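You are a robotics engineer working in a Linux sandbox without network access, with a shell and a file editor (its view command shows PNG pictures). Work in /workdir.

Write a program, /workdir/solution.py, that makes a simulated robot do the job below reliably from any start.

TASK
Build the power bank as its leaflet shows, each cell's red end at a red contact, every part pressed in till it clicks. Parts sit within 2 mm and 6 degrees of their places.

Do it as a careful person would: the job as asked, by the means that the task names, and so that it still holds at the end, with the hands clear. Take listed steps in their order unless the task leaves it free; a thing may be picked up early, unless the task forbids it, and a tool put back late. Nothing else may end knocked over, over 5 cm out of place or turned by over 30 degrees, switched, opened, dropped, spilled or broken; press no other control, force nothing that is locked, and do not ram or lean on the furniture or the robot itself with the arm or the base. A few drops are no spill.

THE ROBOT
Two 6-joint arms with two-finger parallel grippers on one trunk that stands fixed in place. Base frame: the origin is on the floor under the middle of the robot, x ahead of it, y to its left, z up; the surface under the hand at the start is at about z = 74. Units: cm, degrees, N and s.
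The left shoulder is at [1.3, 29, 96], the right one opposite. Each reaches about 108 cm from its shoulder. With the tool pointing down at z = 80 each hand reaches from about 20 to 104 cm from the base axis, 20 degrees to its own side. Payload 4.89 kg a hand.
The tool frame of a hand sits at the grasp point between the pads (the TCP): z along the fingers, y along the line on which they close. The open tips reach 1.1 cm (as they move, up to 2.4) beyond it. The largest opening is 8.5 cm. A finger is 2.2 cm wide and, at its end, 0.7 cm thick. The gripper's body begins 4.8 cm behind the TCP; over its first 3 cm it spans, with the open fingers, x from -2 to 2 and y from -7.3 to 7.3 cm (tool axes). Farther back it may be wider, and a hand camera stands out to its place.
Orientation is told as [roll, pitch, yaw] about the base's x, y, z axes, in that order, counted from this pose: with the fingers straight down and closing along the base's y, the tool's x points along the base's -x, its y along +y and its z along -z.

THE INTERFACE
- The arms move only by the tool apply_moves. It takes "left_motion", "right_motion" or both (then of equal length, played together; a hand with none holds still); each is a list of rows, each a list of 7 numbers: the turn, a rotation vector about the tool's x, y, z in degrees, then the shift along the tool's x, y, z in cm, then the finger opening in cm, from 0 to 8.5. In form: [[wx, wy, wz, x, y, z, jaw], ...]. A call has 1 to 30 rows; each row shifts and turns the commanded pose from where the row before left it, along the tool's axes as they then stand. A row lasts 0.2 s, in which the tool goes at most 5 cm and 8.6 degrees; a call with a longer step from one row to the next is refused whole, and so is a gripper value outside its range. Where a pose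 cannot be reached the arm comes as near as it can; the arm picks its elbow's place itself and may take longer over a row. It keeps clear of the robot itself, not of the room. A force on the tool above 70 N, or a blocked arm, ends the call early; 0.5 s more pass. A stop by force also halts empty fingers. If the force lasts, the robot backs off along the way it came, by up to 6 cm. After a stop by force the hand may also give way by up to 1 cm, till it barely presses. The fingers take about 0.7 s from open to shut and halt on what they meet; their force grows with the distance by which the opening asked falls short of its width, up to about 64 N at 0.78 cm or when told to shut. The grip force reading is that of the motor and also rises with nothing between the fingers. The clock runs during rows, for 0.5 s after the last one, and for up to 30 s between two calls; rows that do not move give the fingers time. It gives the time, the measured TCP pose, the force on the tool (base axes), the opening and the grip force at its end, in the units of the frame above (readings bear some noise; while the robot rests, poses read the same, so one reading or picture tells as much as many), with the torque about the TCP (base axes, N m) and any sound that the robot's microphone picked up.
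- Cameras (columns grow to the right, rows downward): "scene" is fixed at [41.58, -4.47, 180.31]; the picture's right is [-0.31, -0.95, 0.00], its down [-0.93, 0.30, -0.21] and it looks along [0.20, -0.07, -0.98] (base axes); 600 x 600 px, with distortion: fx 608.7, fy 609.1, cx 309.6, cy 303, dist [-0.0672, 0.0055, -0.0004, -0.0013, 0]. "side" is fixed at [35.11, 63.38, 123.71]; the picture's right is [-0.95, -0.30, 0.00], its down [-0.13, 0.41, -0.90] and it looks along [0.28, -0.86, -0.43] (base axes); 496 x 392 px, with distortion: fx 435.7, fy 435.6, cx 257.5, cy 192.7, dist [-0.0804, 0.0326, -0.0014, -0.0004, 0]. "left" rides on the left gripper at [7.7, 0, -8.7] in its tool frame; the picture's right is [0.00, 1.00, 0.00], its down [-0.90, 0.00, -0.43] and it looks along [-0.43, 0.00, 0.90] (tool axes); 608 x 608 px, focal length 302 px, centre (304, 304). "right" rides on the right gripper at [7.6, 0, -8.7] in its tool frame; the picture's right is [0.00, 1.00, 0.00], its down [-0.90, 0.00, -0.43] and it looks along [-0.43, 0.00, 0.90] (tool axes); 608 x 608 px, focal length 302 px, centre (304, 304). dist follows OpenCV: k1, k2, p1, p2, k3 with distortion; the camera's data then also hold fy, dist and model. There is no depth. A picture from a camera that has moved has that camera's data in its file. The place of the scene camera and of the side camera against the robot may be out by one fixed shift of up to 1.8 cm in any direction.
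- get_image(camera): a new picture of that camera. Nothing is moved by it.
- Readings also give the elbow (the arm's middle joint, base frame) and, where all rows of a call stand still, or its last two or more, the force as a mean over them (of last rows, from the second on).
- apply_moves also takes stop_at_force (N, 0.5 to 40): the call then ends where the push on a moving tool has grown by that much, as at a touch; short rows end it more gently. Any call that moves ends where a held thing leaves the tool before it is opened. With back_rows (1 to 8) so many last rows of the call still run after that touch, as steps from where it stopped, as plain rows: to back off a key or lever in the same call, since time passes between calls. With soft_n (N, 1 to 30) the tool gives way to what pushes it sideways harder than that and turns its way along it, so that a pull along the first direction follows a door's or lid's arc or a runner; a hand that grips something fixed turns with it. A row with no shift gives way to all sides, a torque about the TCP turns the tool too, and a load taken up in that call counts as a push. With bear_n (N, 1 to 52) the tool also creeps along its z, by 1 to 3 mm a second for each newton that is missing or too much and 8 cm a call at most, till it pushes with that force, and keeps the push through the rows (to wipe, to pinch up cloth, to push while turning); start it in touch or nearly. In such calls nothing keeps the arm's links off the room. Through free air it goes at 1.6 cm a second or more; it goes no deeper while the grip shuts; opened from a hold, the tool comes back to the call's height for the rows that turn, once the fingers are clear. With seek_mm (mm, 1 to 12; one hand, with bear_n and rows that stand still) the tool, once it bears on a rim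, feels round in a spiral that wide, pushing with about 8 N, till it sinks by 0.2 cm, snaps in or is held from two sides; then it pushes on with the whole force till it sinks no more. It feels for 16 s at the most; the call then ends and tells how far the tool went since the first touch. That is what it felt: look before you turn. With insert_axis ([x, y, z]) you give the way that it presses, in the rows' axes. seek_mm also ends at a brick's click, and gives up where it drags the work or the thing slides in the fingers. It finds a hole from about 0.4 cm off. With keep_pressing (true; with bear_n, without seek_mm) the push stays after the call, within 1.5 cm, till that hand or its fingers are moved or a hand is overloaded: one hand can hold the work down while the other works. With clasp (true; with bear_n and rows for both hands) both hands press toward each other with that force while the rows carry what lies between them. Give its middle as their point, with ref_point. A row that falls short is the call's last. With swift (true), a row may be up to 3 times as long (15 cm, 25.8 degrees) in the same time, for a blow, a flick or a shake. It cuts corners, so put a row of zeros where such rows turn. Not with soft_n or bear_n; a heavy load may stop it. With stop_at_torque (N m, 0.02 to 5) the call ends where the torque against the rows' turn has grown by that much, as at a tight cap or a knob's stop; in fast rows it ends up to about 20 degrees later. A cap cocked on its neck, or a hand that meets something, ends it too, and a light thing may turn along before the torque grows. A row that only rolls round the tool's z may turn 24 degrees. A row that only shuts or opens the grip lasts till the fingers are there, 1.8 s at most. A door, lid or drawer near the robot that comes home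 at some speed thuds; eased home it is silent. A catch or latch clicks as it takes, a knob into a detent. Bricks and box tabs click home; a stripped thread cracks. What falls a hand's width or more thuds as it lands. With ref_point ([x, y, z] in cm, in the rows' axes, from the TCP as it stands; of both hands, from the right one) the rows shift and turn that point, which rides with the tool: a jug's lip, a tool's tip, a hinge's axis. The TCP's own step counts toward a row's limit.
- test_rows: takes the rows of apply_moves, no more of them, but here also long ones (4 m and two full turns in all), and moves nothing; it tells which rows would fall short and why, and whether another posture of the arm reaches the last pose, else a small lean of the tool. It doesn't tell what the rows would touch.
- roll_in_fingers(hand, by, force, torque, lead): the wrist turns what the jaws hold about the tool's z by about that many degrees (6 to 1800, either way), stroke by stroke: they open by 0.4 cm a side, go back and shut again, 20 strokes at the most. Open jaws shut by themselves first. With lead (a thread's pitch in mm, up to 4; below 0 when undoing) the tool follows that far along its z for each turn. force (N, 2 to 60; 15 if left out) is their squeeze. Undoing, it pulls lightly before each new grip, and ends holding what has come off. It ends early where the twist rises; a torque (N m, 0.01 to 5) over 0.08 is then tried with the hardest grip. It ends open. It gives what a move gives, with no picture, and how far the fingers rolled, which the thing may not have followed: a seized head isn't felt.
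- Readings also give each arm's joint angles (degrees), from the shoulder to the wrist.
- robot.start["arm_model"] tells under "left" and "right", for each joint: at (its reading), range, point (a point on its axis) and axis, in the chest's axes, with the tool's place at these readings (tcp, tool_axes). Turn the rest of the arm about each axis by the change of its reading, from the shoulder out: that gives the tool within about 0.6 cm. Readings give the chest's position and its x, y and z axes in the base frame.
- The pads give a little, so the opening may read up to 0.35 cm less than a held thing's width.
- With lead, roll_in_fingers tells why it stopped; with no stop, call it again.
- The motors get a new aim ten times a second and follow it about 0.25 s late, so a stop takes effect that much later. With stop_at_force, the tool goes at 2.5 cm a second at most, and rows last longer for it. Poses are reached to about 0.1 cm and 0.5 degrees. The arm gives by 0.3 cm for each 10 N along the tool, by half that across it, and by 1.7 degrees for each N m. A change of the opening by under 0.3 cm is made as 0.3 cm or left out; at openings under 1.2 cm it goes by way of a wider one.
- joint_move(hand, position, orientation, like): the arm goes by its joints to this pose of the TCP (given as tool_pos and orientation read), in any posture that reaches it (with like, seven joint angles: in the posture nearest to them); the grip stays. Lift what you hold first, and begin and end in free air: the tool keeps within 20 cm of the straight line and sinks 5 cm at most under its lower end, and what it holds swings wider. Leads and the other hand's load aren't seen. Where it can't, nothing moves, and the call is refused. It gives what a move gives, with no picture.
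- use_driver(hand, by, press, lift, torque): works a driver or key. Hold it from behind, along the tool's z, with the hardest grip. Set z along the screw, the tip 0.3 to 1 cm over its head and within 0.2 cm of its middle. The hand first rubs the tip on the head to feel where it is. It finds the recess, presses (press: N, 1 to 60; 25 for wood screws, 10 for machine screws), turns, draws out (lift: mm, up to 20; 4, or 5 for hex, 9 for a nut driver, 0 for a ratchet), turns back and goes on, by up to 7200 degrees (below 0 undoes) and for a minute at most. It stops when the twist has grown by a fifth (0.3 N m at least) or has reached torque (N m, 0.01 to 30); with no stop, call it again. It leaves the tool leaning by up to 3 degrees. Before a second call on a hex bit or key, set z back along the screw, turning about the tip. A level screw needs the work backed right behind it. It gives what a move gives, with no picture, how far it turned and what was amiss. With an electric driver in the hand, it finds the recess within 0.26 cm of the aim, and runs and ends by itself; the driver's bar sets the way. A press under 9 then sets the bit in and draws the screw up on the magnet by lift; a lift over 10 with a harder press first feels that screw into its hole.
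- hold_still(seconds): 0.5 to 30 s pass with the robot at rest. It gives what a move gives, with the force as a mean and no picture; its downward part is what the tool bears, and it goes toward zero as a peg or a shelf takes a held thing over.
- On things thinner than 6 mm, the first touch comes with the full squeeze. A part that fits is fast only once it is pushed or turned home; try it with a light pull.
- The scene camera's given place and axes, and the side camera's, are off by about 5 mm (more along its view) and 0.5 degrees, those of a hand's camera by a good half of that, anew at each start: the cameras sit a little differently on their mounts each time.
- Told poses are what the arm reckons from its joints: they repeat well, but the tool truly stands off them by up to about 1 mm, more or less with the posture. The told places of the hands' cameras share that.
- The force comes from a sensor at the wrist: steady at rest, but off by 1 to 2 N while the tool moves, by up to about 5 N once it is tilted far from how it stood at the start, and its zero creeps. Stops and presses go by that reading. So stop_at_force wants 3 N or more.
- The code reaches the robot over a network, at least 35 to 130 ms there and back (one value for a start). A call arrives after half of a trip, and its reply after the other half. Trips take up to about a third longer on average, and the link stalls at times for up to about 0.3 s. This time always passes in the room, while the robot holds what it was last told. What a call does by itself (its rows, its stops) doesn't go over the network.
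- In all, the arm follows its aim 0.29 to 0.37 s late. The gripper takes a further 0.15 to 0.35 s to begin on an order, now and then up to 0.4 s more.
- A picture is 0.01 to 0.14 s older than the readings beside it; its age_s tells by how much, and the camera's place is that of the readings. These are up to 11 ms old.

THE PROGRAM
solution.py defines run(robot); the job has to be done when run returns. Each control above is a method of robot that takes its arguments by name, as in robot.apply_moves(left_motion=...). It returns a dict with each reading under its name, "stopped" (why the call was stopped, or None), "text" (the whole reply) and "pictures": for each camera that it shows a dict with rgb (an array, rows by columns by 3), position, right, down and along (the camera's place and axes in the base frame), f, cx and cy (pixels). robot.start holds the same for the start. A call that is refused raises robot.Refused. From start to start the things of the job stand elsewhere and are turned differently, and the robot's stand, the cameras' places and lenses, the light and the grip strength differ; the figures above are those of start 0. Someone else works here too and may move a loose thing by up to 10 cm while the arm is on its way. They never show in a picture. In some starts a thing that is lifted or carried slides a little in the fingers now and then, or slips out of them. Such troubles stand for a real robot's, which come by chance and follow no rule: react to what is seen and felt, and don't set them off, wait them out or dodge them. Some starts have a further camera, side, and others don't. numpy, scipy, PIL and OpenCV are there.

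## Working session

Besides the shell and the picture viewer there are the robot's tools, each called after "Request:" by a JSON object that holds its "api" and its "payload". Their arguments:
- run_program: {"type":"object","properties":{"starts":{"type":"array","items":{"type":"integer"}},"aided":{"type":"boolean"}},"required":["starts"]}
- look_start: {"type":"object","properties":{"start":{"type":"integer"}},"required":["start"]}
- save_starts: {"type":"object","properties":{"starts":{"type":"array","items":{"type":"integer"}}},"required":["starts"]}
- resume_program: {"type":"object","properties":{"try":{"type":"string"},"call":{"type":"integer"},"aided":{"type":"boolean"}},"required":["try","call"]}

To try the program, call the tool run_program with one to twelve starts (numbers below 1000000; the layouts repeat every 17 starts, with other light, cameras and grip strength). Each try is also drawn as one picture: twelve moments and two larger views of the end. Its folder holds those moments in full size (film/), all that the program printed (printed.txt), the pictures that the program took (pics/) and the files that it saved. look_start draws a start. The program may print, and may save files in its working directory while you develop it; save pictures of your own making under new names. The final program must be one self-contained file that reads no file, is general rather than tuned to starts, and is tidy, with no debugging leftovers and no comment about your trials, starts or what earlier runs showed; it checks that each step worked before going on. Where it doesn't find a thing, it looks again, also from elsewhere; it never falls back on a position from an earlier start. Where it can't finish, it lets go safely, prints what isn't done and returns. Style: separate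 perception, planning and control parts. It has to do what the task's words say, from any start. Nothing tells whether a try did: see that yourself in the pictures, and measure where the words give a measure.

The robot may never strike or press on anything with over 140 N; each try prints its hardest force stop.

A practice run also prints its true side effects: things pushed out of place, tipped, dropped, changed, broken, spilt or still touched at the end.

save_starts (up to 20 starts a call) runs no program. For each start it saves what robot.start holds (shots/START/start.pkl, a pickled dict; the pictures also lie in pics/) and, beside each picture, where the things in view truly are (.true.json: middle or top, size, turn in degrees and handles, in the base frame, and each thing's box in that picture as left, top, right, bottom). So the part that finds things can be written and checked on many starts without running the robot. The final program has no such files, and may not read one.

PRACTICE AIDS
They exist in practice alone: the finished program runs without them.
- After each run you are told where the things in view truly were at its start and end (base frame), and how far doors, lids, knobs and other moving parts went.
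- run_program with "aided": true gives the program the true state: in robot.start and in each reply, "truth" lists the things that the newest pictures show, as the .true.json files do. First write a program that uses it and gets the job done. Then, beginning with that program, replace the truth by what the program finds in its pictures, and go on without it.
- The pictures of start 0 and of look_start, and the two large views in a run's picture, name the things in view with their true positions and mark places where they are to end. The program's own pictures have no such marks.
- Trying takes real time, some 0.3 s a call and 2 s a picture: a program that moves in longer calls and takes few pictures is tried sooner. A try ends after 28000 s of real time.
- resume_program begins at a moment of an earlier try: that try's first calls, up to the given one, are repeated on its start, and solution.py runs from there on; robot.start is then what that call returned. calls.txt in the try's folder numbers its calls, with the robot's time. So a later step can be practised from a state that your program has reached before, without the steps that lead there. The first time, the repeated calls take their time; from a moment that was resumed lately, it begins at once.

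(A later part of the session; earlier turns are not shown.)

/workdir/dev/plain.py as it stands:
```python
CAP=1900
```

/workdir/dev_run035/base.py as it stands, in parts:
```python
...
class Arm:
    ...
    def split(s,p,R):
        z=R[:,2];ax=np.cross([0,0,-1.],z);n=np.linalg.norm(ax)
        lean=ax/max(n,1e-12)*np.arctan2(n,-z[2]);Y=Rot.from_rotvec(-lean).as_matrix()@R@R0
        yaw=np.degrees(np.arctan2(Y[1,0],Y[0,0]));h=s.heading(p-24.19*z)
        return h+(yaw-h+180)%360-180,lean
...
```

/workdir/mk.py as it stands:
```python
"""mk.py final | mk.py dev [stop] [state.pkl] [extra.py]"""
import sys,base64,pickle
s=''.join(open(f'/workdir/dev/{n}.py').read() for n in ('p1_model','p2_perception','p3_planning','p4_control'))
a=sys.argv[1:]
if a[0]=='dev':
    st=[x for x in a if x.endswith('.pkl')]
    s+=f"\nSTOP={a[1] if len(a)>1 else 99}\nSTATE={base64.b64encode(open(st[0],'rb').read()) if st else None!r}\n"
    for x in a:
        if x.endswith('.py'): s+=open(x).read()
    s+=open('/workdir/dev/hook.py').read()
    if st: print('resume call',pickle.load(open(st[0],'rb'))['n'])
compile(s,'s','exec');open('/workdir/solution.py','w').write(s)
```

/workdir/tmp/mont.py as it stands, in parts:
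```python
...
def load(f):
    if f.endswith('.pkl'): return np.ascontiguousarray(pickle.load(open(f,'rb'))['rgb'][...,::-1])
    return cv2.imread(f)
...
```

View /workdir/runs/036_start110/film.png

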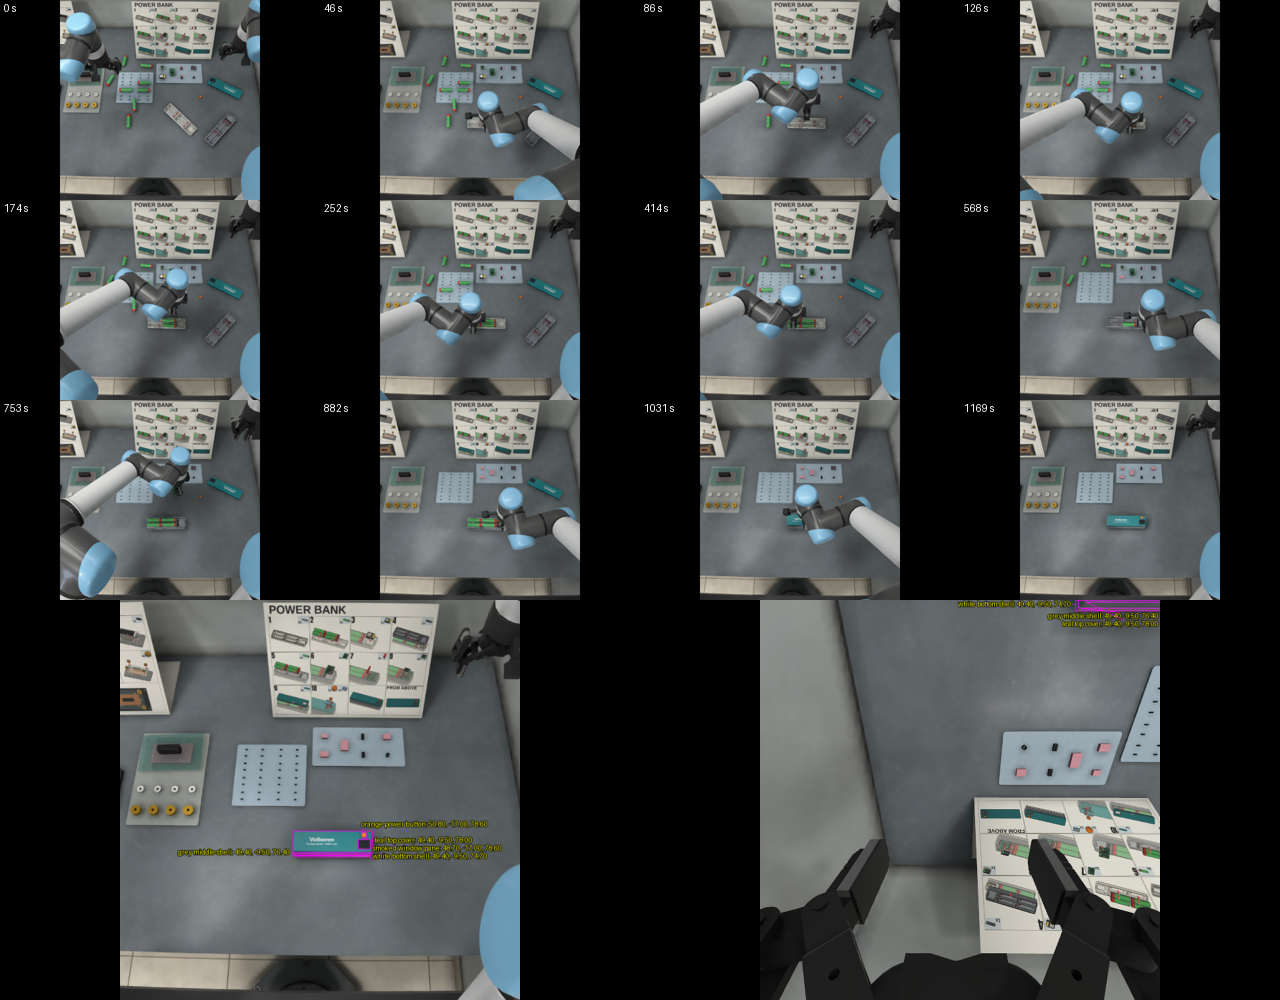

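```bash
cd /workdir; ls runs/036_start110; ls runs/036_start110/pics | tail -60 | tr '\n' ' '; tail -5 runs/036_start110/calls.txt | cut -c1-400
```

```text
calls.txt
film
film.png
pics
printed.txt
solution.py
619_right.json 619_right.png 640_right.json 640_right.png 642_right.json 642_right.png 644_right.json 644_right.png 649_right.json 649_right.png 657_right.json 657_right.png 667_right.json 667_right.png 669_right.json 669_right.png 671_right.json 671_right.png 676_right.json 676_right.png 678_right.json 678_right.png 701_right.json 701_right.png 703_right.json 703_right.png 727_right.json 727_right.png 729_right.json 729_right.png 755_right.json 755_right.png 757_right.json 757_right.png 778_right.json 778_right.png 780_right.json 780_right.png 809_right.json 809_right.png 811_right.json 811_right.png 813_right.json 813_right.png 819_right.json 819_right.png 835_right.json 835_right.png 845_right.json 845_right.png 847_right.json 847_right.png 849_right.json 849_right.png 857_right.json 857_right.png 864_right.json 864_right.png 873_right.json 873_right.png 813 1162.0 s apply_moves
814 1163.5 s apply_moves
815 1164.9 s apply_moves
816 1165.0 s get_image
817 1168.7 s apply_moves
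```

```bash
cd /workdir && cat dev/p2_perception.py | sed -n 1,330p
```

```text
# =================================================================== Perception

class Eye:
    """What is known about one hand camera: the table's colour in it and the error of its mount."""

    def __init__(self):
        self.white = None
        self.correction = np.eye(4)


def ramp(value, low, high):
    return np.clip((value - low) / (high - low), 0, 1)


def hidden(origin, points, solids):
    """Which points lie behind one of the solids, seen from this origin."""
    behind = np.zeros(np.shape(points)[:-1], bool)
    for pose, box in solids:
        back = inverse(pose)
        start = carry(back, origin)
        ray = carry(back, points) - start
        ray[np.abs(ray) < 1e-9] = 1e-9
        first, second = (box[0] - start) / ray, (box[1] - start) / ray
        enter, leave = np.minimum(first, second).max(-1), np.maximum(first, second).min(-1)
        behind |= (enter < leave) & (enter < 1) & (leave > 0)
    return behind


class View:
    """One picture of a hand camera, with colours relative to the table's."""

    def __init__(self, picture, eye, hand, opening, table, load=()):
        self.eye, self.hand, self.load = eye, hand, load
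        left, _, right = np.linalg.svd(np.array([picture[k] for k in ("right", "down", "along")], float).T)
        self.told = frame(*picture["position"])
        self.told[:3, :3] = left @ right
        self.distance = self.told[2, 3] - table
        self.focal, self.centre = picture["f"], np.array([picture["cx"], picture["cy"]]) - 0.5
        self.rgb = picture["rgb"].astype(np.float32) + 8
        if eye.white is None:
            eye.white = np.median(self.rgb[:len(self.rgb) // 2].reshape(-1, 3), axis=0)
        self.image = self.rgb / eye.white
        self.hand_solids = [(hand, box + [[-0.1], [0.1]]) for box in hand_blocks(opening)]
        self.maps = {}

    @property
    def camera(self):
        return self.told @ self.eye.correction

    def project(self, points, nudge=np.eye(4)):
        local = carry(inverse(self.camera @ nudge), points)
        return self.focal * local[..., :2] / np.maximum(local[..., 2:], 0.1) + self.centre

    def cast(self, pixels, level):
        """Where the rays through these pixels meet a level plane."""
        camera = self.camera
        rays = np.c_[(pixels - self.centre) / self.focal, np.ones(len(pixels))] @ camera[:3, :3].T
        return camera[:3, 3] + rays * (level - camera[2, 3]) / np.minimum(rays[:, 2:], -0.05)

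    def sees(self, points, solids=()):
        """Which points lie in the picture and behind neither the hand nor one of the solids."""
        pixels = self.project(points)
        inside = np.all((pixels > 3) & (pixels < np.array(self.image.shape[1::-1]) - 4), axis=-1)
        return inside & ~hidden(self.camera[:3, 3], points, [*self.hand_solids, *solids])

    def tinted(self, tint):
        if tint not in self.maps:
            self.maps[tint] = cv2.GaussianBlur(self.image @ np.float32(tint), (0, 0), 0.6)
        return self.maps[tint]

    def colour(self, name):
        """How much each pixel has this colour, from 0 to 1."""
        if name.startswith("not "):
            return 1 - self.colour(name[4:])
        if name not in self.maps:
            smooth = cv2.GaussianBlur(self.image, (0, 0), 0.6)
            r, b = (np.log(smooth[..., k] / smooth[..., 1]) for k in (0, 2))
            shine = np.log(smooth.mean(-1))
            plain = ramp(np.maximum(abs(r), abs(b)), 0.3, 0.15)
            hollow, groove, ridge = (
                cv2.morphologyEx(shine, kind, np.ones((int(size * self.focal / self.distance) | 1,) * 2, np.uint8))
                for kind, size in ((cv2.MORPH_BLACKHAT, 4.5), (cv2.MORPH_BLACKHAT, 0.6), (cv2.MORPH_TOPHAT, 0.6)))
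            self.maps.update(
                shine=shine, plain=plain, bare=plain * ramp(abs(shine + 0.12), 0.36, 0.28),
                floor=ramp(np.maximum(r, -b), 0.25, 0.15) * ramp(shine, -0.6, -0.4),
                paper=plain * ramp(shine, 0.15, 0.3) * ramp(r - b, 0.0, 0.05),
                whitish=0.7 + 0.3 * ramp(shine, 0.2, 0.5), greyish=1 - 0.3 * ramp(shine, 0.2, 0.5),
                red=ramp(r, 0.4, 0.7) * ramp(b, -0.6, -0.4),
                reddish=ramp(r, 0.1, 0.3) * ramp(b, -0.6, -0.4),
                green=ramp(r, -0.15, -0.35) * ramp(b, -0.1, -0.25),
                teal=ramp(r, -0.25, -0.5) * ramp(b, -0.25, -0.12),
                orange=ramp(r, 0.25, 0.45) * ramp(b, -0.4, -0.6),
                yellow=ramp(b, -0.35, -0.65) * ramp(r, -0.15, 0.0) * ramp(r, 0.55, 0.4),
                yellowish=ramp(b, -0.2, -0.4) * ramp(r, -0.45, -0.2),
                light=ramp(shine, 0.0, 0.3), dark=ramp(shine, -0.1, -0.4), dim=ramp(shine, 0.3, 0.0),
                pale=plain * ramp(shine, 0.0, 0.25), black=ramp(hollow, 0.25, 0.5) * ramp(shine, 0.0, -0.3),
                white=plain * ramp(shine, -0.3, -0.05) * ramp(r - b, 0.03, 0.08), shaded=ramp(hollow, 0.1, 0.35),
                metal=0.35 + 0.65 * plain * ramp(np.maximum(ridge, groove), 0.06, 0.2), any=np.full_like(shine, 0.5),
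                smoked=ramp(hollow, 0.25, 0.45) * ramp(abs(r - 0.12), 0.45, 0.3) * ramp(b, -0.3, -0.15))
        return self.maps[name]

    def read(self, layer, points):
        """The values of a picture-sized layer at points of the room; a half outside the picture."""
        pixels = np.rint(self.project(points)).astype(int)
        inside = np.clip(pixels, 0, np.array(layer.shape[::-1]) - 1)
        return np.where((inside == pixels).all(-1), layer[inside[..., 1], inside[..., 0]], 0.5)


def spot(view, part, lies, allowed):
    """Rough poses of a part in one view, judged by its colours, as (score, pose), best first.

    `lies` are poses that give the heights and tilts to be tried.
    `allowed` tells for points of the room whether the part may be seen there.
    """
    colour, points = part.signature[0]
    anchor = points[0]
    rows, columns = np.nonzero(view.colour(colour) > 0.5)
    yaws = np.arange(0, 360 / len(part.turns), min(15, 25 // part.half[0]))
    pitch = np.clip(part.half[1] / 5, 0.15, 0.2 if anchor[1] else 0.5)
    found = []
    for index, lie in enumerate(lies):
        spins = np.array([(frame(yaw=yaw) @ lie)[:3, :3] for yaw in yaws])
        places = view.cast(np.c_[columns, rows].astype(float), carry(lie, anchor)[2])
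        places = places[np.unique(np.rint(places[:, :2] / pitch), axis=0, return_index=True)[1]]
        places = places[allowed(places)]
        pairs = np.indices((len(places), len(yaws))).reshape(2, -1).T
        score = np.ones(len(pairs))
        for colour, points in part.signature:
            offsets = np.einsum("kij,nj->kni", spins, points - anchor)
            score *= view.read(view.colour(colour), places[pairs[:, 0], None] + offsets[pairs[:, 1]]).mean(-1)
            pairs, score = pairs[score > 0.3], score[score > 0.3]
        origins = places[pairs[:, 0]] - (spins @ anchor)[pairs[:, 1]]
        found.append(np.c_[score, origins[:, :2], np.full(len(score), index), yaws[pairs[:, 1]]])
    found, results = np.concatenate(found), []
    while len(found):
        best = found[np.argmax(found[:, 0])]
        turn = wrapped((found[:, 4] - best[4]) * len(part.turns)) / len(part.turns)
        near = np.linalg.norm(found[:, 1:3] - best[1:3], axis=1) < max(1.0, part.half[1])
        near &= (abs(turn) < 40) & (found[:, 3] == best[3])
        crest = near & (found[:, 0] > 0.9 * best[0])
        results.append((best[0], frame(*found[crest, 1:3].mean(0), 0, best[4] + turn[crest].mean()) @ lies[int(best[3])]))
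        found = found[~near]
    return results


def spot_by_edges(views, part, lie, radius, solids):
    """Rough poses, level and near this one, at which the views show the four edges of a part's top, as (score, pose).

    It doesn't matter which side of an edge is the lighter one.
    """
    grain = 0.1
    middle = round((radius + 2) / grain)
    ticks = grain * np.arange(-middle, middle + 1)
    plane, size = carry(lie, lattice(ticks, ticks, part.top)), (len(ticks), len(ticks))
    plans = [np.where(view.sees(plane, solids), map_coordinates(view.colour("shine"), view.project(plane).T[::-1], order=1),
                      np.nan).reshape(size) for view in views]
    plans, found = cv2.GaussianBlur(np.dstack(plans), (5, 5), 0.9), []
    for yaw in range(0, 180, 5):
        turned = cv2.warpAffine(plans, cv2.getRotationMatrix2D((middle, middle), -yaw, 1), size, borderValue=[np.nan] * 3)
        slopes, sides = np.abs(np.gradient(turned, axis=(0, 1))), []
        for axis in (0, 1):
            edges = ramp(slopes[axis] - 1.5 * slopes[1 - axis], 0.004, 0.025)
            edges = np.nansum(edges, -1) / np.maximum(np.isfinite(edges).sum(-1), 2)
            edges = uniform_filter1d(edges, round(1.7 * part.half[1 - axis] / grain), 1 - axis)
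            sides += [np.roll(edges, round(side * part.half[axis] / grain), axis) for side in (-1, 1)]
        score = np.abs(np.prod(sides, 0)) ** 0.25
        x, y = np.unravel_index(np.argmax(score), size)
        found.append((score[x, y], lie @ frame(yaw=yaw) @ frame(ticks[x], ticks[y])))
    return found


class Outline:
    """Points on the edges of a part that one view should show, with the picture's contrast across them."""
    SPACING, STEP = 3.0, 0.5

    def __init__(self, view, part, pose, solids, reach):
        self.view, self.reach = view, reach
        pieces = [self.trace(pose, patch, index) for index, patch in enumerate(part.patches)]
        points, normals, patches = (np.concatenate(column) for column in zip(*pieces))
        seen = view.sees(carry(pose, points), [*solids, *((pose, wall) for wall in part.walls)])
        self.points, self.normals, self.patch = points[seen], normals[seen], patches[seen]
        self.pixels = view.project(carry(pose, self.points))
        self.weight = np.array([patch.weight for patch in part.patches])[self.patch]
        self.offsets = np.arange(-reach, reach + 0.01, self.STEP)
        self.drop = np.zeros((len(self.points), len(self.offsets)))
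        for tint in {patch.tint for patch in part.patches}:
            own = np.array([patch.tint == tint for patch in part.patches])[self.patch]
            self.drop[own] = self.profile(view.tinted(tint), own)
        self.contrast = np.maximum(self.drop, 0) / (np.abs(self.drop) + 0.06)

    def trace(self, pose, patch, index):
        pixels = self.view.project(carry(pose, patch.points))
        hull = cv2.convexHull(np.float32(pixels), returnPoints=False)[:, 0]
        start, span = patch.points[hull], patch.points[np.roll(hull, -1)] - patch.points[hull]
        run = pixels[np.roll(hull, -1)] - pixels[hull]
        length = np.maximum(np.linalg.norm(run, axis=1), 1e-6)
        normal = np.c_[run[:, 1], -run[:, 0]] / length[:, None]
        if patch.along is not None:
            length = length * (np.abs(span).argmax(1) == patch.along)
        ends = np.cumsum(np.minimum(length, 600))
        stations = np.arange(self.SPACING / 2, ends[-1], self.SPACING)
        edge = np.searchsorted(ends, stations)
        share = 1 - (ends[edge] - stations) / np.minimum(length[edge], 600)
        return start[edge] + span[edge] * share[:, None], normal[edge], np.full(len(edge), index)

    def profile(self, layer, own):
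        """How much the layer falls outward, at each offset from the points."""
        pixels, normals = self.pixels[own, None, None], self.normals[own, None, None]
        across = np.arange(-self.reach - 1, self.reach + 1.01, self.STEP)[:, None, None]
        spots = pixels + normals * across + normals[..., ::-1] * [-1, 1] * np.array([[-1], [0], [1]])
        values = map_coordinates(layer, [spots[..., 1], spots[..., 0]], order=1, mode="nearest").mean(-1)
        return values[:, :-4] - values[:, 4:]

    def outward(self, pose, nudge=np.eye(4)):
        """How far the points lie outward of where they were traced, with the part at this pose."""
        return np.sum((self.view.project(carry(pose, self.points), nudge) - self.pixels) * self.normals, axis=1)

    def edges(self):
        """For each point the offset of the nearest clear edge and how far it can be trusted."""
        index = np.argmax(self.drop * np.exp(-(self.offsets / self.reach) ** 2), axis=1)
        index = np.clip(index, 1, len(self.offsets) - 2)
        rows = np.arange(len(index))
        for _ in range(2):
            before, here, after = (self.drop[rows, index + k] for k in (-1, 0, 1))
            index = np.clip(index + (after > here) - ((before > here) & (after <= here)), 1, len(self.offsets) - 2)
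        before, here, after = (self.drop[rows, index + k] for k in (-1, 0, 1))
        peak = (here >= before) & (here >= after)
        fine = 0.5 * (after - before) / np.maximum(2 * here - before - after, 1e-9) * peak
        return self.offsets[index] + fine * self.STEP, peak * self.contrast[rows, index] ** 2 * self.weight

    def support(self):
        """The share of the outline that the picture bears out."""
        if len(self.points) < 8:
            return 0.0
        offset, trust = self.edges()
        return float(np.sum(np.sqrt(trust * self.weight) * ramp(abs(offset), 2.0, 1.0)) / self.weight.sum())


def lock_on(view, part, pose, solids, shift, turn):
    """The pose within `shift` and `turn` of the given one whose outline meets the most edges."""
    scale = view.focal / np.linalg.norm(view.camera[:3, 3] - pose[:3, 3])
    radius = np.hypot(*part.half)
    grain = max(1.0, shift * scale / 12)
    reach = np.ceil(1.3 * scale * (shift + radius * np.radians(turn)) + 2)
    outline = Outline(view, part, pose, solids, reach)
    if len(outline.points) < 8:
        return pose
    keep = slice(None, None, len(outline.points) // 400 + 1)
    slopes = np.array([outline.outward(pose @ frame(*step)) / 0.01
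                       for step in ((0.01, 0, 0, 0), (0, 0.01, 0, 0), (0, 0, 0, 0.01))])[:, keep]
    shifts = np.linspace(-shift, shift, 2 * int(np.ceil(shift * scale / grain)) + 1)
    turns = np.linspace(-turn, turn, 2 * int(np.ceil(np.radians(turn) * radius * scale / grain / 1.5)) + 1)
    strength = np.maximum(outline.drop, 0) / (np.abs(outline.drop) + 0.2) * outline.weight[:, None]
    strength = maximum_filter1d(strength[keep], 2 * int(grain) + 1, axis=1)
    trials = lattice(shifts, shifts, turns)
    index = np.clip(np.rint((trials @ slopes + reach) / Outline.STEP).astype(int), 0, strength.shape[1] - 1)
    votes = strength[np.arange(len(strength)), index].sum(1)
    x, y, yaw = trials[np.argmax(votes * (1 - 0.03 * np.sum((trials / [shift, shift, turn + 1e-6]) ** 2, axis=1)))]
    return pose @ frame(x, y, 0, yaw)


def adjust(outlines, pose, prior, spread, mount_spread=None):
    """The pose that lays the outlines on their edges, given a prior with this spread along its six axes.

    With `mount_spread` the camera's mount is corrected too. Each patch may be a little larger or smaller.
    """
    spread = np.r_[spread, mount_spread if mount_spread is not None else []]
    offset, trust = (np.concatenate(column) for column in zip(*(outline.edges() for outline in outlines)))
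    patch = np.concatenate([outline.patch for outline in outlines])
    growth = np.eye(patch.max() + 1)[patch]

    def outward(motion):
        nudge = twist(motion[6:]) if len(motion) > 6 else np.eye(4)
        return np.concatenate([outline.outward(pose @ twist(motion), nudge) for outline in outlines])

    count = len(spread)
    start = outward(np.zeros(count))
    slopes = np.c_[np.array([(outward(0.01 * axis) - start) / 0.01 for axis in np.eye(count)]).T, growth]
    stiffness = 1 / np.r_[spread, np.full(growth.shape[1], 0.5)] ** 2
    strain = np.zeros(len(stiffness))
    strain[:6] = untwist(inverse(prior) @ pose)
    if count > 6:
        strain[6:12] = untwist(outlines[0].view.eye.correction)
    step = np.zeros(len(stiffness))
    for tolerance in (50, 4, 2, 1, 0.7, 0.5, 0.5):
        weight = 0.5 * trust / (1 + ((offset - start - slopes @ step) / tolerance) ** 2)
        normal = slopes.T @ (slopes * weight[:, None]) + np.diag(stiffness)
        step = np.linalg.solve(normal, slopes.T @ (weight * (offset - start)) - stiffness * strain)
    if count > 6:
        outlines[0].view.eye.correction = outlines[0].view.eye.correction @ twist(step[6:12])
    return pose @ twist(step)


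def measure(part, sightings, prior, spread, mount_spread=None):
    """Fits one pose to several (view, rough pose, solids); returns it and the support in each view."""
    pose, poses = sightings[0][1], [rough for _, rough, _ in sightings]
    for reach in (3.5, 3.0, 2.5, 2.5):
        outlines = [Outline(view, part, at, solids, reach) for (view, _, solids), at in zip(sightings, poses)]
        if sum(len(outline.points) for outline in outlines) < 8:
            return pose, [0.0] * len(sightings)
        pose = adjust(outlines, pose, prior, spread, mount_spread)
        poses = [pose] * len(sightings)
    return pose, [Outline(view, part, pose, solids, 2.5).support() for view, _, solids in sightings]


# How far a part may be from where it is expected, along and about its own axes.
FLAT = np.array([1, 1, 0.02, 0.05, 0.05, 10])       # level at a known height
STANDING = np.array([1, 1, 0.1, 0.2, 0.1, 10])      # level at about a known height
LYING = np.array([1, 1, 0.3, 3, 6, 10])             # as it happens to lie
FALLEN = np.array([1, 1, 1, 10, 10, 10])            # on top of other things
HANDED = np.array([0.3, 0.3, 0.3, 1, 1, 1])         # in the other hand
HELD = np.array([0.5, 0.1, 0.08, 0.5, 1.5, 1])      # between the fingers
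MOUNTED = np.array([0.3, 0.3, 0.5, 0.4, 0.4, 0.4])  # the same for a camera on its hand


def follow(part, pose, views, spread, solids=lambda view: (), shift=0.9, turn=4):
    """Measures a part that is near this pose in all the views; returns its pose and the support in each."""
    turn = turn if len(part.turns) <= 2 else 0
    sightings = [(view, lock_on(view, part, pose, solids(view), shift, turn), solids(view)) for view in views]
    return measure(part, sightings, pose, spread)


def align_eye(views, rough):
    """Corrects a camera's mount so that its views show the bottom shell on the table; returns its pose or None."""
    eye = views[0].eye
    fits = [(0.6, eye.correction, None)]
    for depth in (-0.7, 0, 0.7):
        eye.correction = frame(z=depth)
```

```bash
cd /workdir && cat runs/036_start110/pics/657_right.json; echo; cat dev/hook.py | head -150 | cut -c1-260
```

```text
{"position": [47.98, -9.27, 91.33], "right": [1.0, -0.0082, -0.0026], "down": [-0.0062, -0.8994, 0.437], "along": [-0.0059, -0.437, -0.8994], "f": 302.4, "cx": 304.0, "cy": 304.0, "age_s": 0.026}


# ---- dev hooks
import pickle as _pk, base64 as _b64
_L=open('log.txt','w',buffering=1);_S={'n':0,'t':0,'truth':None,'quiet':0,'q':[]}
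_NM={'white bottom shell':'white bottom','grey middle shell':'grey middle','cell':'lithium','torch module':'torch','control board':'control','fuse':'fuse','display':'charge','top cover':'top cover','window pane':'pane','power button':'button'}
def _f(T): return f'({T[0,3]:.2f},{T[1,3]:.2f},{T[2,3]:.2f}) y{yaw_of(T):.1f} p{pitch_of(T):.1f} r{roll_of(T):.1f}'
def _log(*a): print(f"[{_S['n']}]",*a,file=_L)
def _true(part,pose,truth):
    c=[t for t in truth or [] if _NM[part.name.split(',')[0]] in t['name']]
    if not c: return ''
    mid=carry(pose,(0,0,(part.top+part.bottom)/2 if 'shell' not in part.name else (0.75 if 'white' in part.name else 1.19)))
    t=min(c,key=lambda t:np.linalg.norm(t['centre']-mid));k=len(part.turns)
    return f"err {np.round(mid-t['centre'],2)} {wrapped((yaw_of(pose)-t['yaw'])*k)/k:.1f} tilt {t['tilt']}"
class _Cap(Exception): pass
class _Skip(Exception): pass
class _R:
    def __init__(s,r): s.r=r;s.start=r.start;s.Refused=r.Refused
    def __getattr__(s,k):
        def f(**a):
            drop=False
            if _S['n']>globals().get('CAP',1150)+_S.get('n0',0): raise _Cap()
            if _S.get('until') and _S['n']>_S['until']: _S['until']=0;raise _Skip()
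            if k=='apply_moves' and _S.get('drop') is not None and _S['b'].arm.load and _S['b'].arm.side+'_motion' in a:
                arm=_S['b'].arm;key=arm.side+'_motion';rows=a[key];n=int(_S['drop']);_S['drop']-=len(rows)+2
                if n<len(rows):
                    n=max(n,0);a[key]=[r[:6]+[r[6] if i<n else min(8.5,arm.gap+0.9)] for i,r in enumerate(rows[:n+2])]+[[0]*6+[min(8.5,arm.gap+0.9)]]*(len(rows)<29);drop=True;_S['drop']=None;_S['force']=np.random.default_rng(_S['n']).random()<globals().get('FO
            d=getattr(s.r,k)(**a)
            if drop: d['stopped']='the held thing left the tool (injected)'
            _S['n']+=1;_S['t']=d.get('time',_S['t'])
            if k=='get_image':
                _S['truth']=d.get('truth');_S['pic']=d['pictures'][a['camera']]
                if d.get('heard'): _log('heard',d['heard'])
            else:
                h='left' if 'left_motion' in a else 'right';rows=a.get(h+'_motion',[]);w=d[h+'_gripper_width']
                _log(h[0],len(rows),d[h+'_tool_pos'],d[h+'_orientation'],f"tip {d[h+'_tool_pos'][2]-fingertip(w)-74:.2f} F",d[h+'_force'],'w',w,d[h+'_grip_force'],d.get('heard',''),d['stopped'] or '',*[x for x in d['text'].split('\n') if 'short' in x or 'reach
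            return d
        return f
_look=Arm.look
def _look2(s):
    v=_look(s);pic=_S['pic'];v.truth=_S['truth'];v.n=_S['n']
    _pk.dump(dict(hand=v.hand,side=s.side,white=s.eye.white,corr=s.eye.correction,opening=s.gap+0.25 if s.load else s.opening,png=cv2.imencode('.png',pic['rgb'][...,::-1])[1].tobytes(),cam={k:x for k,x in pic.items() if k!='rgb'},truth=v.truth,load=s.load and 
Arm.look=_look2
_measure=measure
def measure(part,sightings,prior,spread,mount_spread=None):
    pose,sup=_measure(part,sightings,prior,spread,mount_spread);v=sightings[-1][0]
    if not _S['quiet']:
        _log('   fit',part.name,[x[0].n for x in sightings],_f(pose),np.round(sup,2),_true(part,pose,v.truth),'inhand '+_f(inverse(v.hand)@pose) if spread is HELD else '')
        if mount_spread is not None: _log('   cal',np.round(untwist(v.eye.correction),3))
    return pose,sup
_sight=sight
def sight(view,part,*a,**k):
    _S['quiet']+=1;r=_sight(view,part,*a,**k);_S['quiet']-=1
    _log('   sight',part.name,view.n,' | '.join(f'{q:.2f} {_f(p)[:-12]}' for q,p in r[:4])) if not _S['q'] else 0;return r
_survey=Builder.survey
def _survey2(b):
    _S['q']=1;_survey(b);_S['q']=0;W=b.scene.wanted();_log('survey wall',b.scene.room.wall,*[p.name[:7]+' '+' '.join(f'({x[0,3]:.0f},{x[1,3]:.0f})' for x in v[:W[p]]) for p,v in b.scene.loose.items()]);_pk.dump(b.scene.room.__dict__,open('room.pkl','wb'))
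Builder.survey=_survey2
def _state(b):
    return dict(n=_S['n'],room=dict(b.scene.room.__dict__,bare=np.packbits(b.scene.room.bare)),loose={p.name:v for p,v in b.scene.loose.items()},bank=b.scene.bank,done=[LEAFLET.index(x) for x in b.scene.done],arm=b.arm.side,
                arms=[(a.eye.white,a.eye.correction,a.aim,a.jaw,a.reach.shoulder) for a in b.arms])
_persist=Builder.persist
def _persist2(b,action,*a):
    _S['b']=b;k=LEAFLET.index(b.step) if action.__name__=='fit' else action.__name__
    if isinstance(k,int):
        _pk.dump(_state(b),open(f'state{k}.pkl','wb'))
        if k>=STOP: raise Setback('dev stop')
    _S['k']=k;_S['left']=_S.get('inject',lambda k:0)(k)
    _log('=====',k,b.step.part.name if isinstance(k,int) else '',f"t={_S['t']}")
    if not globals().get('SKIP') or not isinstance(k,int): return _persist(b,action,*a)
    _S['until']=_S['n']+SKIP
    try: _persist(b,action,*a);_S['until']=0
    except (_Skip,Setback) as e:
        _S['until']=0;_S['drop']=None;print('FAILED',k,b.step.part.name,e)
        if b.step.part.is_shell and k<10: raise Setback('dev')
        for arm in b.arms: arm.aim=arm.pose
        b.recover()
        if b.arm.load: b.lay_aside(0)
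        if b.step.part.is_shell: raise Setback('dev')
        if b.step not in b.scene.done: b.scene.done.append(b.step)
        b.scene.stray=None
Builder.persist=_persist2
_S['inject']=globals().get('INJECT',lambda k:0)
_take=Builder.take
def _take2(b,part,seat):
    _S['b']=b;_S['drop']=None;_take(b,part,seat)
    if _S.get('left') and b.arm.load:
        _S['left']-=1;_S['drop']=np.random.default_rng(int(abs(b.arm.pose[0,3])*1e4)).uniform(-4,24)
Builder.take=_take2
_setin=Builder.set_in
def _setin2(b,*a): _S['drop']=None;_setin(b,*a)
Builder.set_in=_setin2
_find=Scene.find
def _find2(sc,part,views,near,radius):
    import time;t=time.time();_S['quiet']+=1;r=_find(sc,part,views,near,radius);_S['quiet']-=1
    tr=[x for v in views for x in v.truth or []]
    _pk.dump(dict(state=_state(_S['b']),stray=sc.stray,part=part.name,views=[v.n for v in views],near=near,radius=radius,res=r),open(f'find{views[-1].n}.pkl','wb'))
    _log('   FIND',part.name,[v.n for v in views],f'{time.time()-t:.0f}s',' | '.join(f'{q:.2f} {np.round(part.middle(p),1)} t{tilt_of(p):.0f} {_true(part,p,tr)}' for q,p in r[:3]));return r
Scene.find=_find2
_seize=Arm.seize
def _seize2(s,part,pose,hand,width,grazes,doubt=0.4):
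    _log('   SEIZE',part.name,_f(hand),f'w{width:.2f} grazes {grazes} doubt {doubt}');return _seize(s,part,pose,hand,width,grazes,doubt)
Arm.seize=_seize2
_aside=Builder.lay_aside
def _aside2(b,lean): _log('   ASIDE lean',lean);_aside(b,lean)
Builder.lay_aside=_aside2
_slide=Builder.push
def _slide2(b,part,pose,relief,doubt,shifts,rise):
    n=_S['n'];r=_slide(b,part,pose,relief,doubt,shifts,rise);_log('   SLIDE',len(shifts),r,np.round((b.scene.stray-pose)[:2,3],1) if r else '');return r
Builder.push=_slide2
_retrieve=Builder.retrieve
def _retrieve2(b,part,seat):
    if _S.get('force') and not b.tried: b.tried=[frame(),frame()]
    _S['force']=0;return _retrieve(b,part,seat)
Builder.retrieve=_retrieve2
def print(*a,**k):
    import builtins
    if 'file' in k: return builtins.print(*a,**k)
    _log('PRINT',*a)
    if not str(a[0]).startswith('Setback'): builtins.print(f"[{_S['n']}]",*[str(x)[:100] for x in a])
if STATE:
    _st=_pk.loads(_b64.b64decode(STATE));_init=Builder.__init__
    def _init2(b,robot):
        robot.start.setdefault('arm_model',{s:{'point':[x[4]-robot.start['chest position']]} for s,x in zip(('right','left'),_st['arms'])})
        _init(b,robot);_S['n']=_S['n0']=_st['n'];r=b.scene.room;sh=r.bare.shape;r.__dict__.update(_st['room']);r.bare=np.unpackbits(r.bare)[:sh[0]*sh[1]].reshape(sh)>0
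        P={s.part.name:s.part for s in LEAFLET};b.scene.loose={P[n]:v for n,v in _st['loose'].items() if n in P};b.scene.bank=_st['bank'];b.scene.done=LEAFLET[:_st['done']] if isinstance(_st['done'],int) else [LEAFLET[k] for k in _st['done']];_S['b']=b;b.surve
        for a,x in zip(b.arms,_st['arms']):
            a.eye.white,a.eye.correction,a.aim,a.jaw=x[:4]
            if a.side==_st['arm']: b.arm=a
    def _build(b):
        if 'EXP' in globals(): return EXP(b)
        while len(b.scene.done)<len(LEAFLET): b.begin(next(s for s in LEAFLET if s not in b.scene.done));b.persist(b.fit)
    Builder.__init__=_init2;Builder.build=_build
_run=run
def run(robot):
    try: _run(_R(robot))
    except _Cap: print('dev cap')
```

```bash
cd /workdir/tmp && cat > chk.py <<'E'
"""chk.py RUNPREFIX : for each try the last picture of the open bank and the last picture"""
import sys,glob,json,cv2,numpy as np
tiles=[]
for d in sorted(glob.glob(f'/workdir/runs/{sys.argv[1]}_start*')):
    ps=sorted([p for p in glob.glob(d+'/pics/*.png') if 'left' in p or 'right' in p],key=lambda p:int(p.split('/')[-1].split('_')[0]))
    last=np.array(json.load(open(ps[-1][:-3]+'json'))['position'])
    pick=None
    for p in ps[::-1]:
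        im=cv2.imread(p).astype(float)+8;pos=np.array(json.load(open(p[:-3]+'json'))['position'])
        b,g,r=im[...,0],im[...,1],im[...,2]
        green=((g>1.35*r)&(g>1.35*b)).mean()
        if green>0.01 and np.linalg.norm(pos[:2]-last[:2])<8: pick=p;break
    row=[]
    for p in (pick,ps[-1]):
        im=cv2.imread(p)[60:320,174:434];im=cv2.resize(im,(330,330),interpolation=cv2.INTER_CUBIC)
        cv2.putText(im,d.split('start')[-1],(4,18),0,0.6,(0,255,255),2);row.append(im)
    tiles.append(np.vstack(row))
while len(tiles)%5: tiles.append(tiles[0]*0)
cv2.imwrite('a.png',np.vstack([np.hstack(tiles[i:i+5]) for i in range(0,len(tiles),5)]))
E
python3 chk.py 036
```

```text
(no output)
```

View /workdir/tmp/a.png

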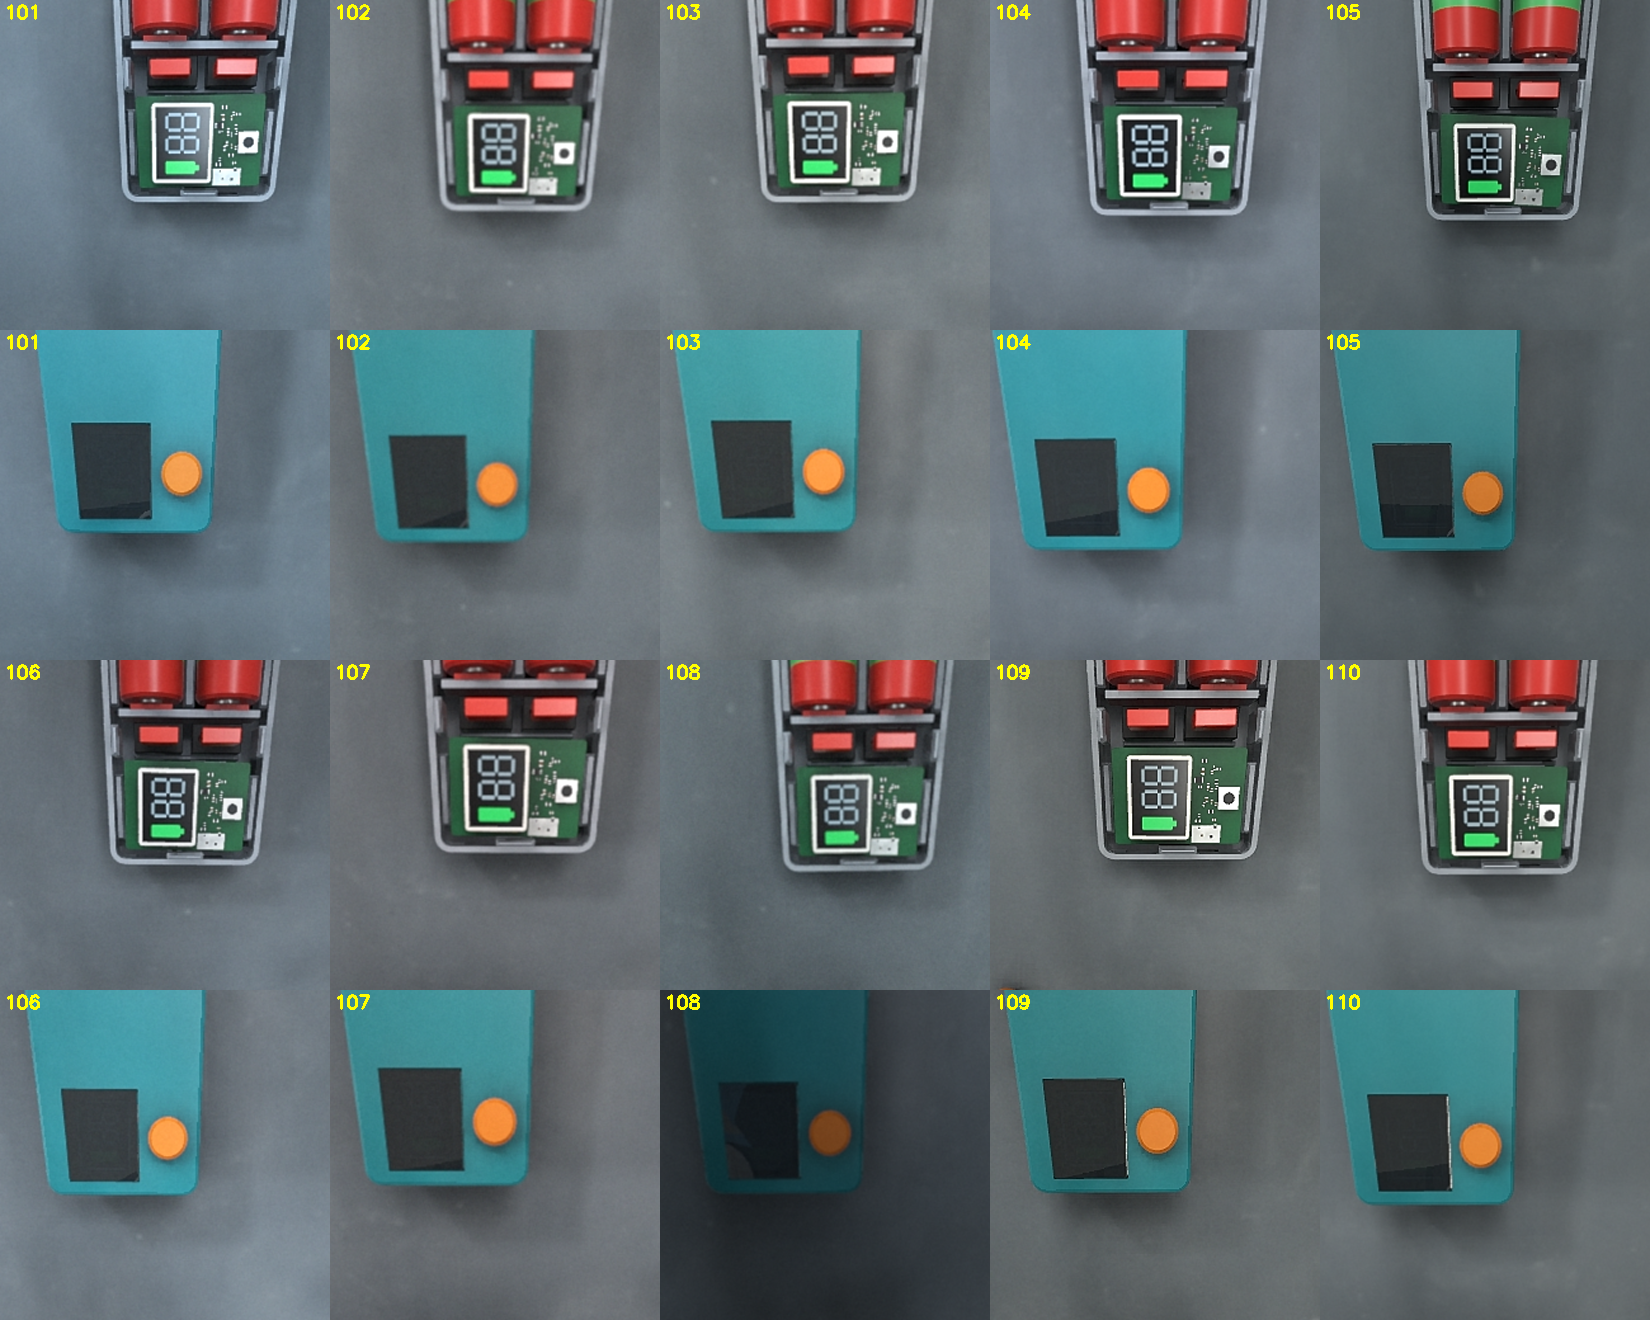

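```bash
cd /workdir && cp solution.py dev_run035/solution_final.py && python3 mk.py dev 99 dev/plain.py
```

```text
(no output)
```

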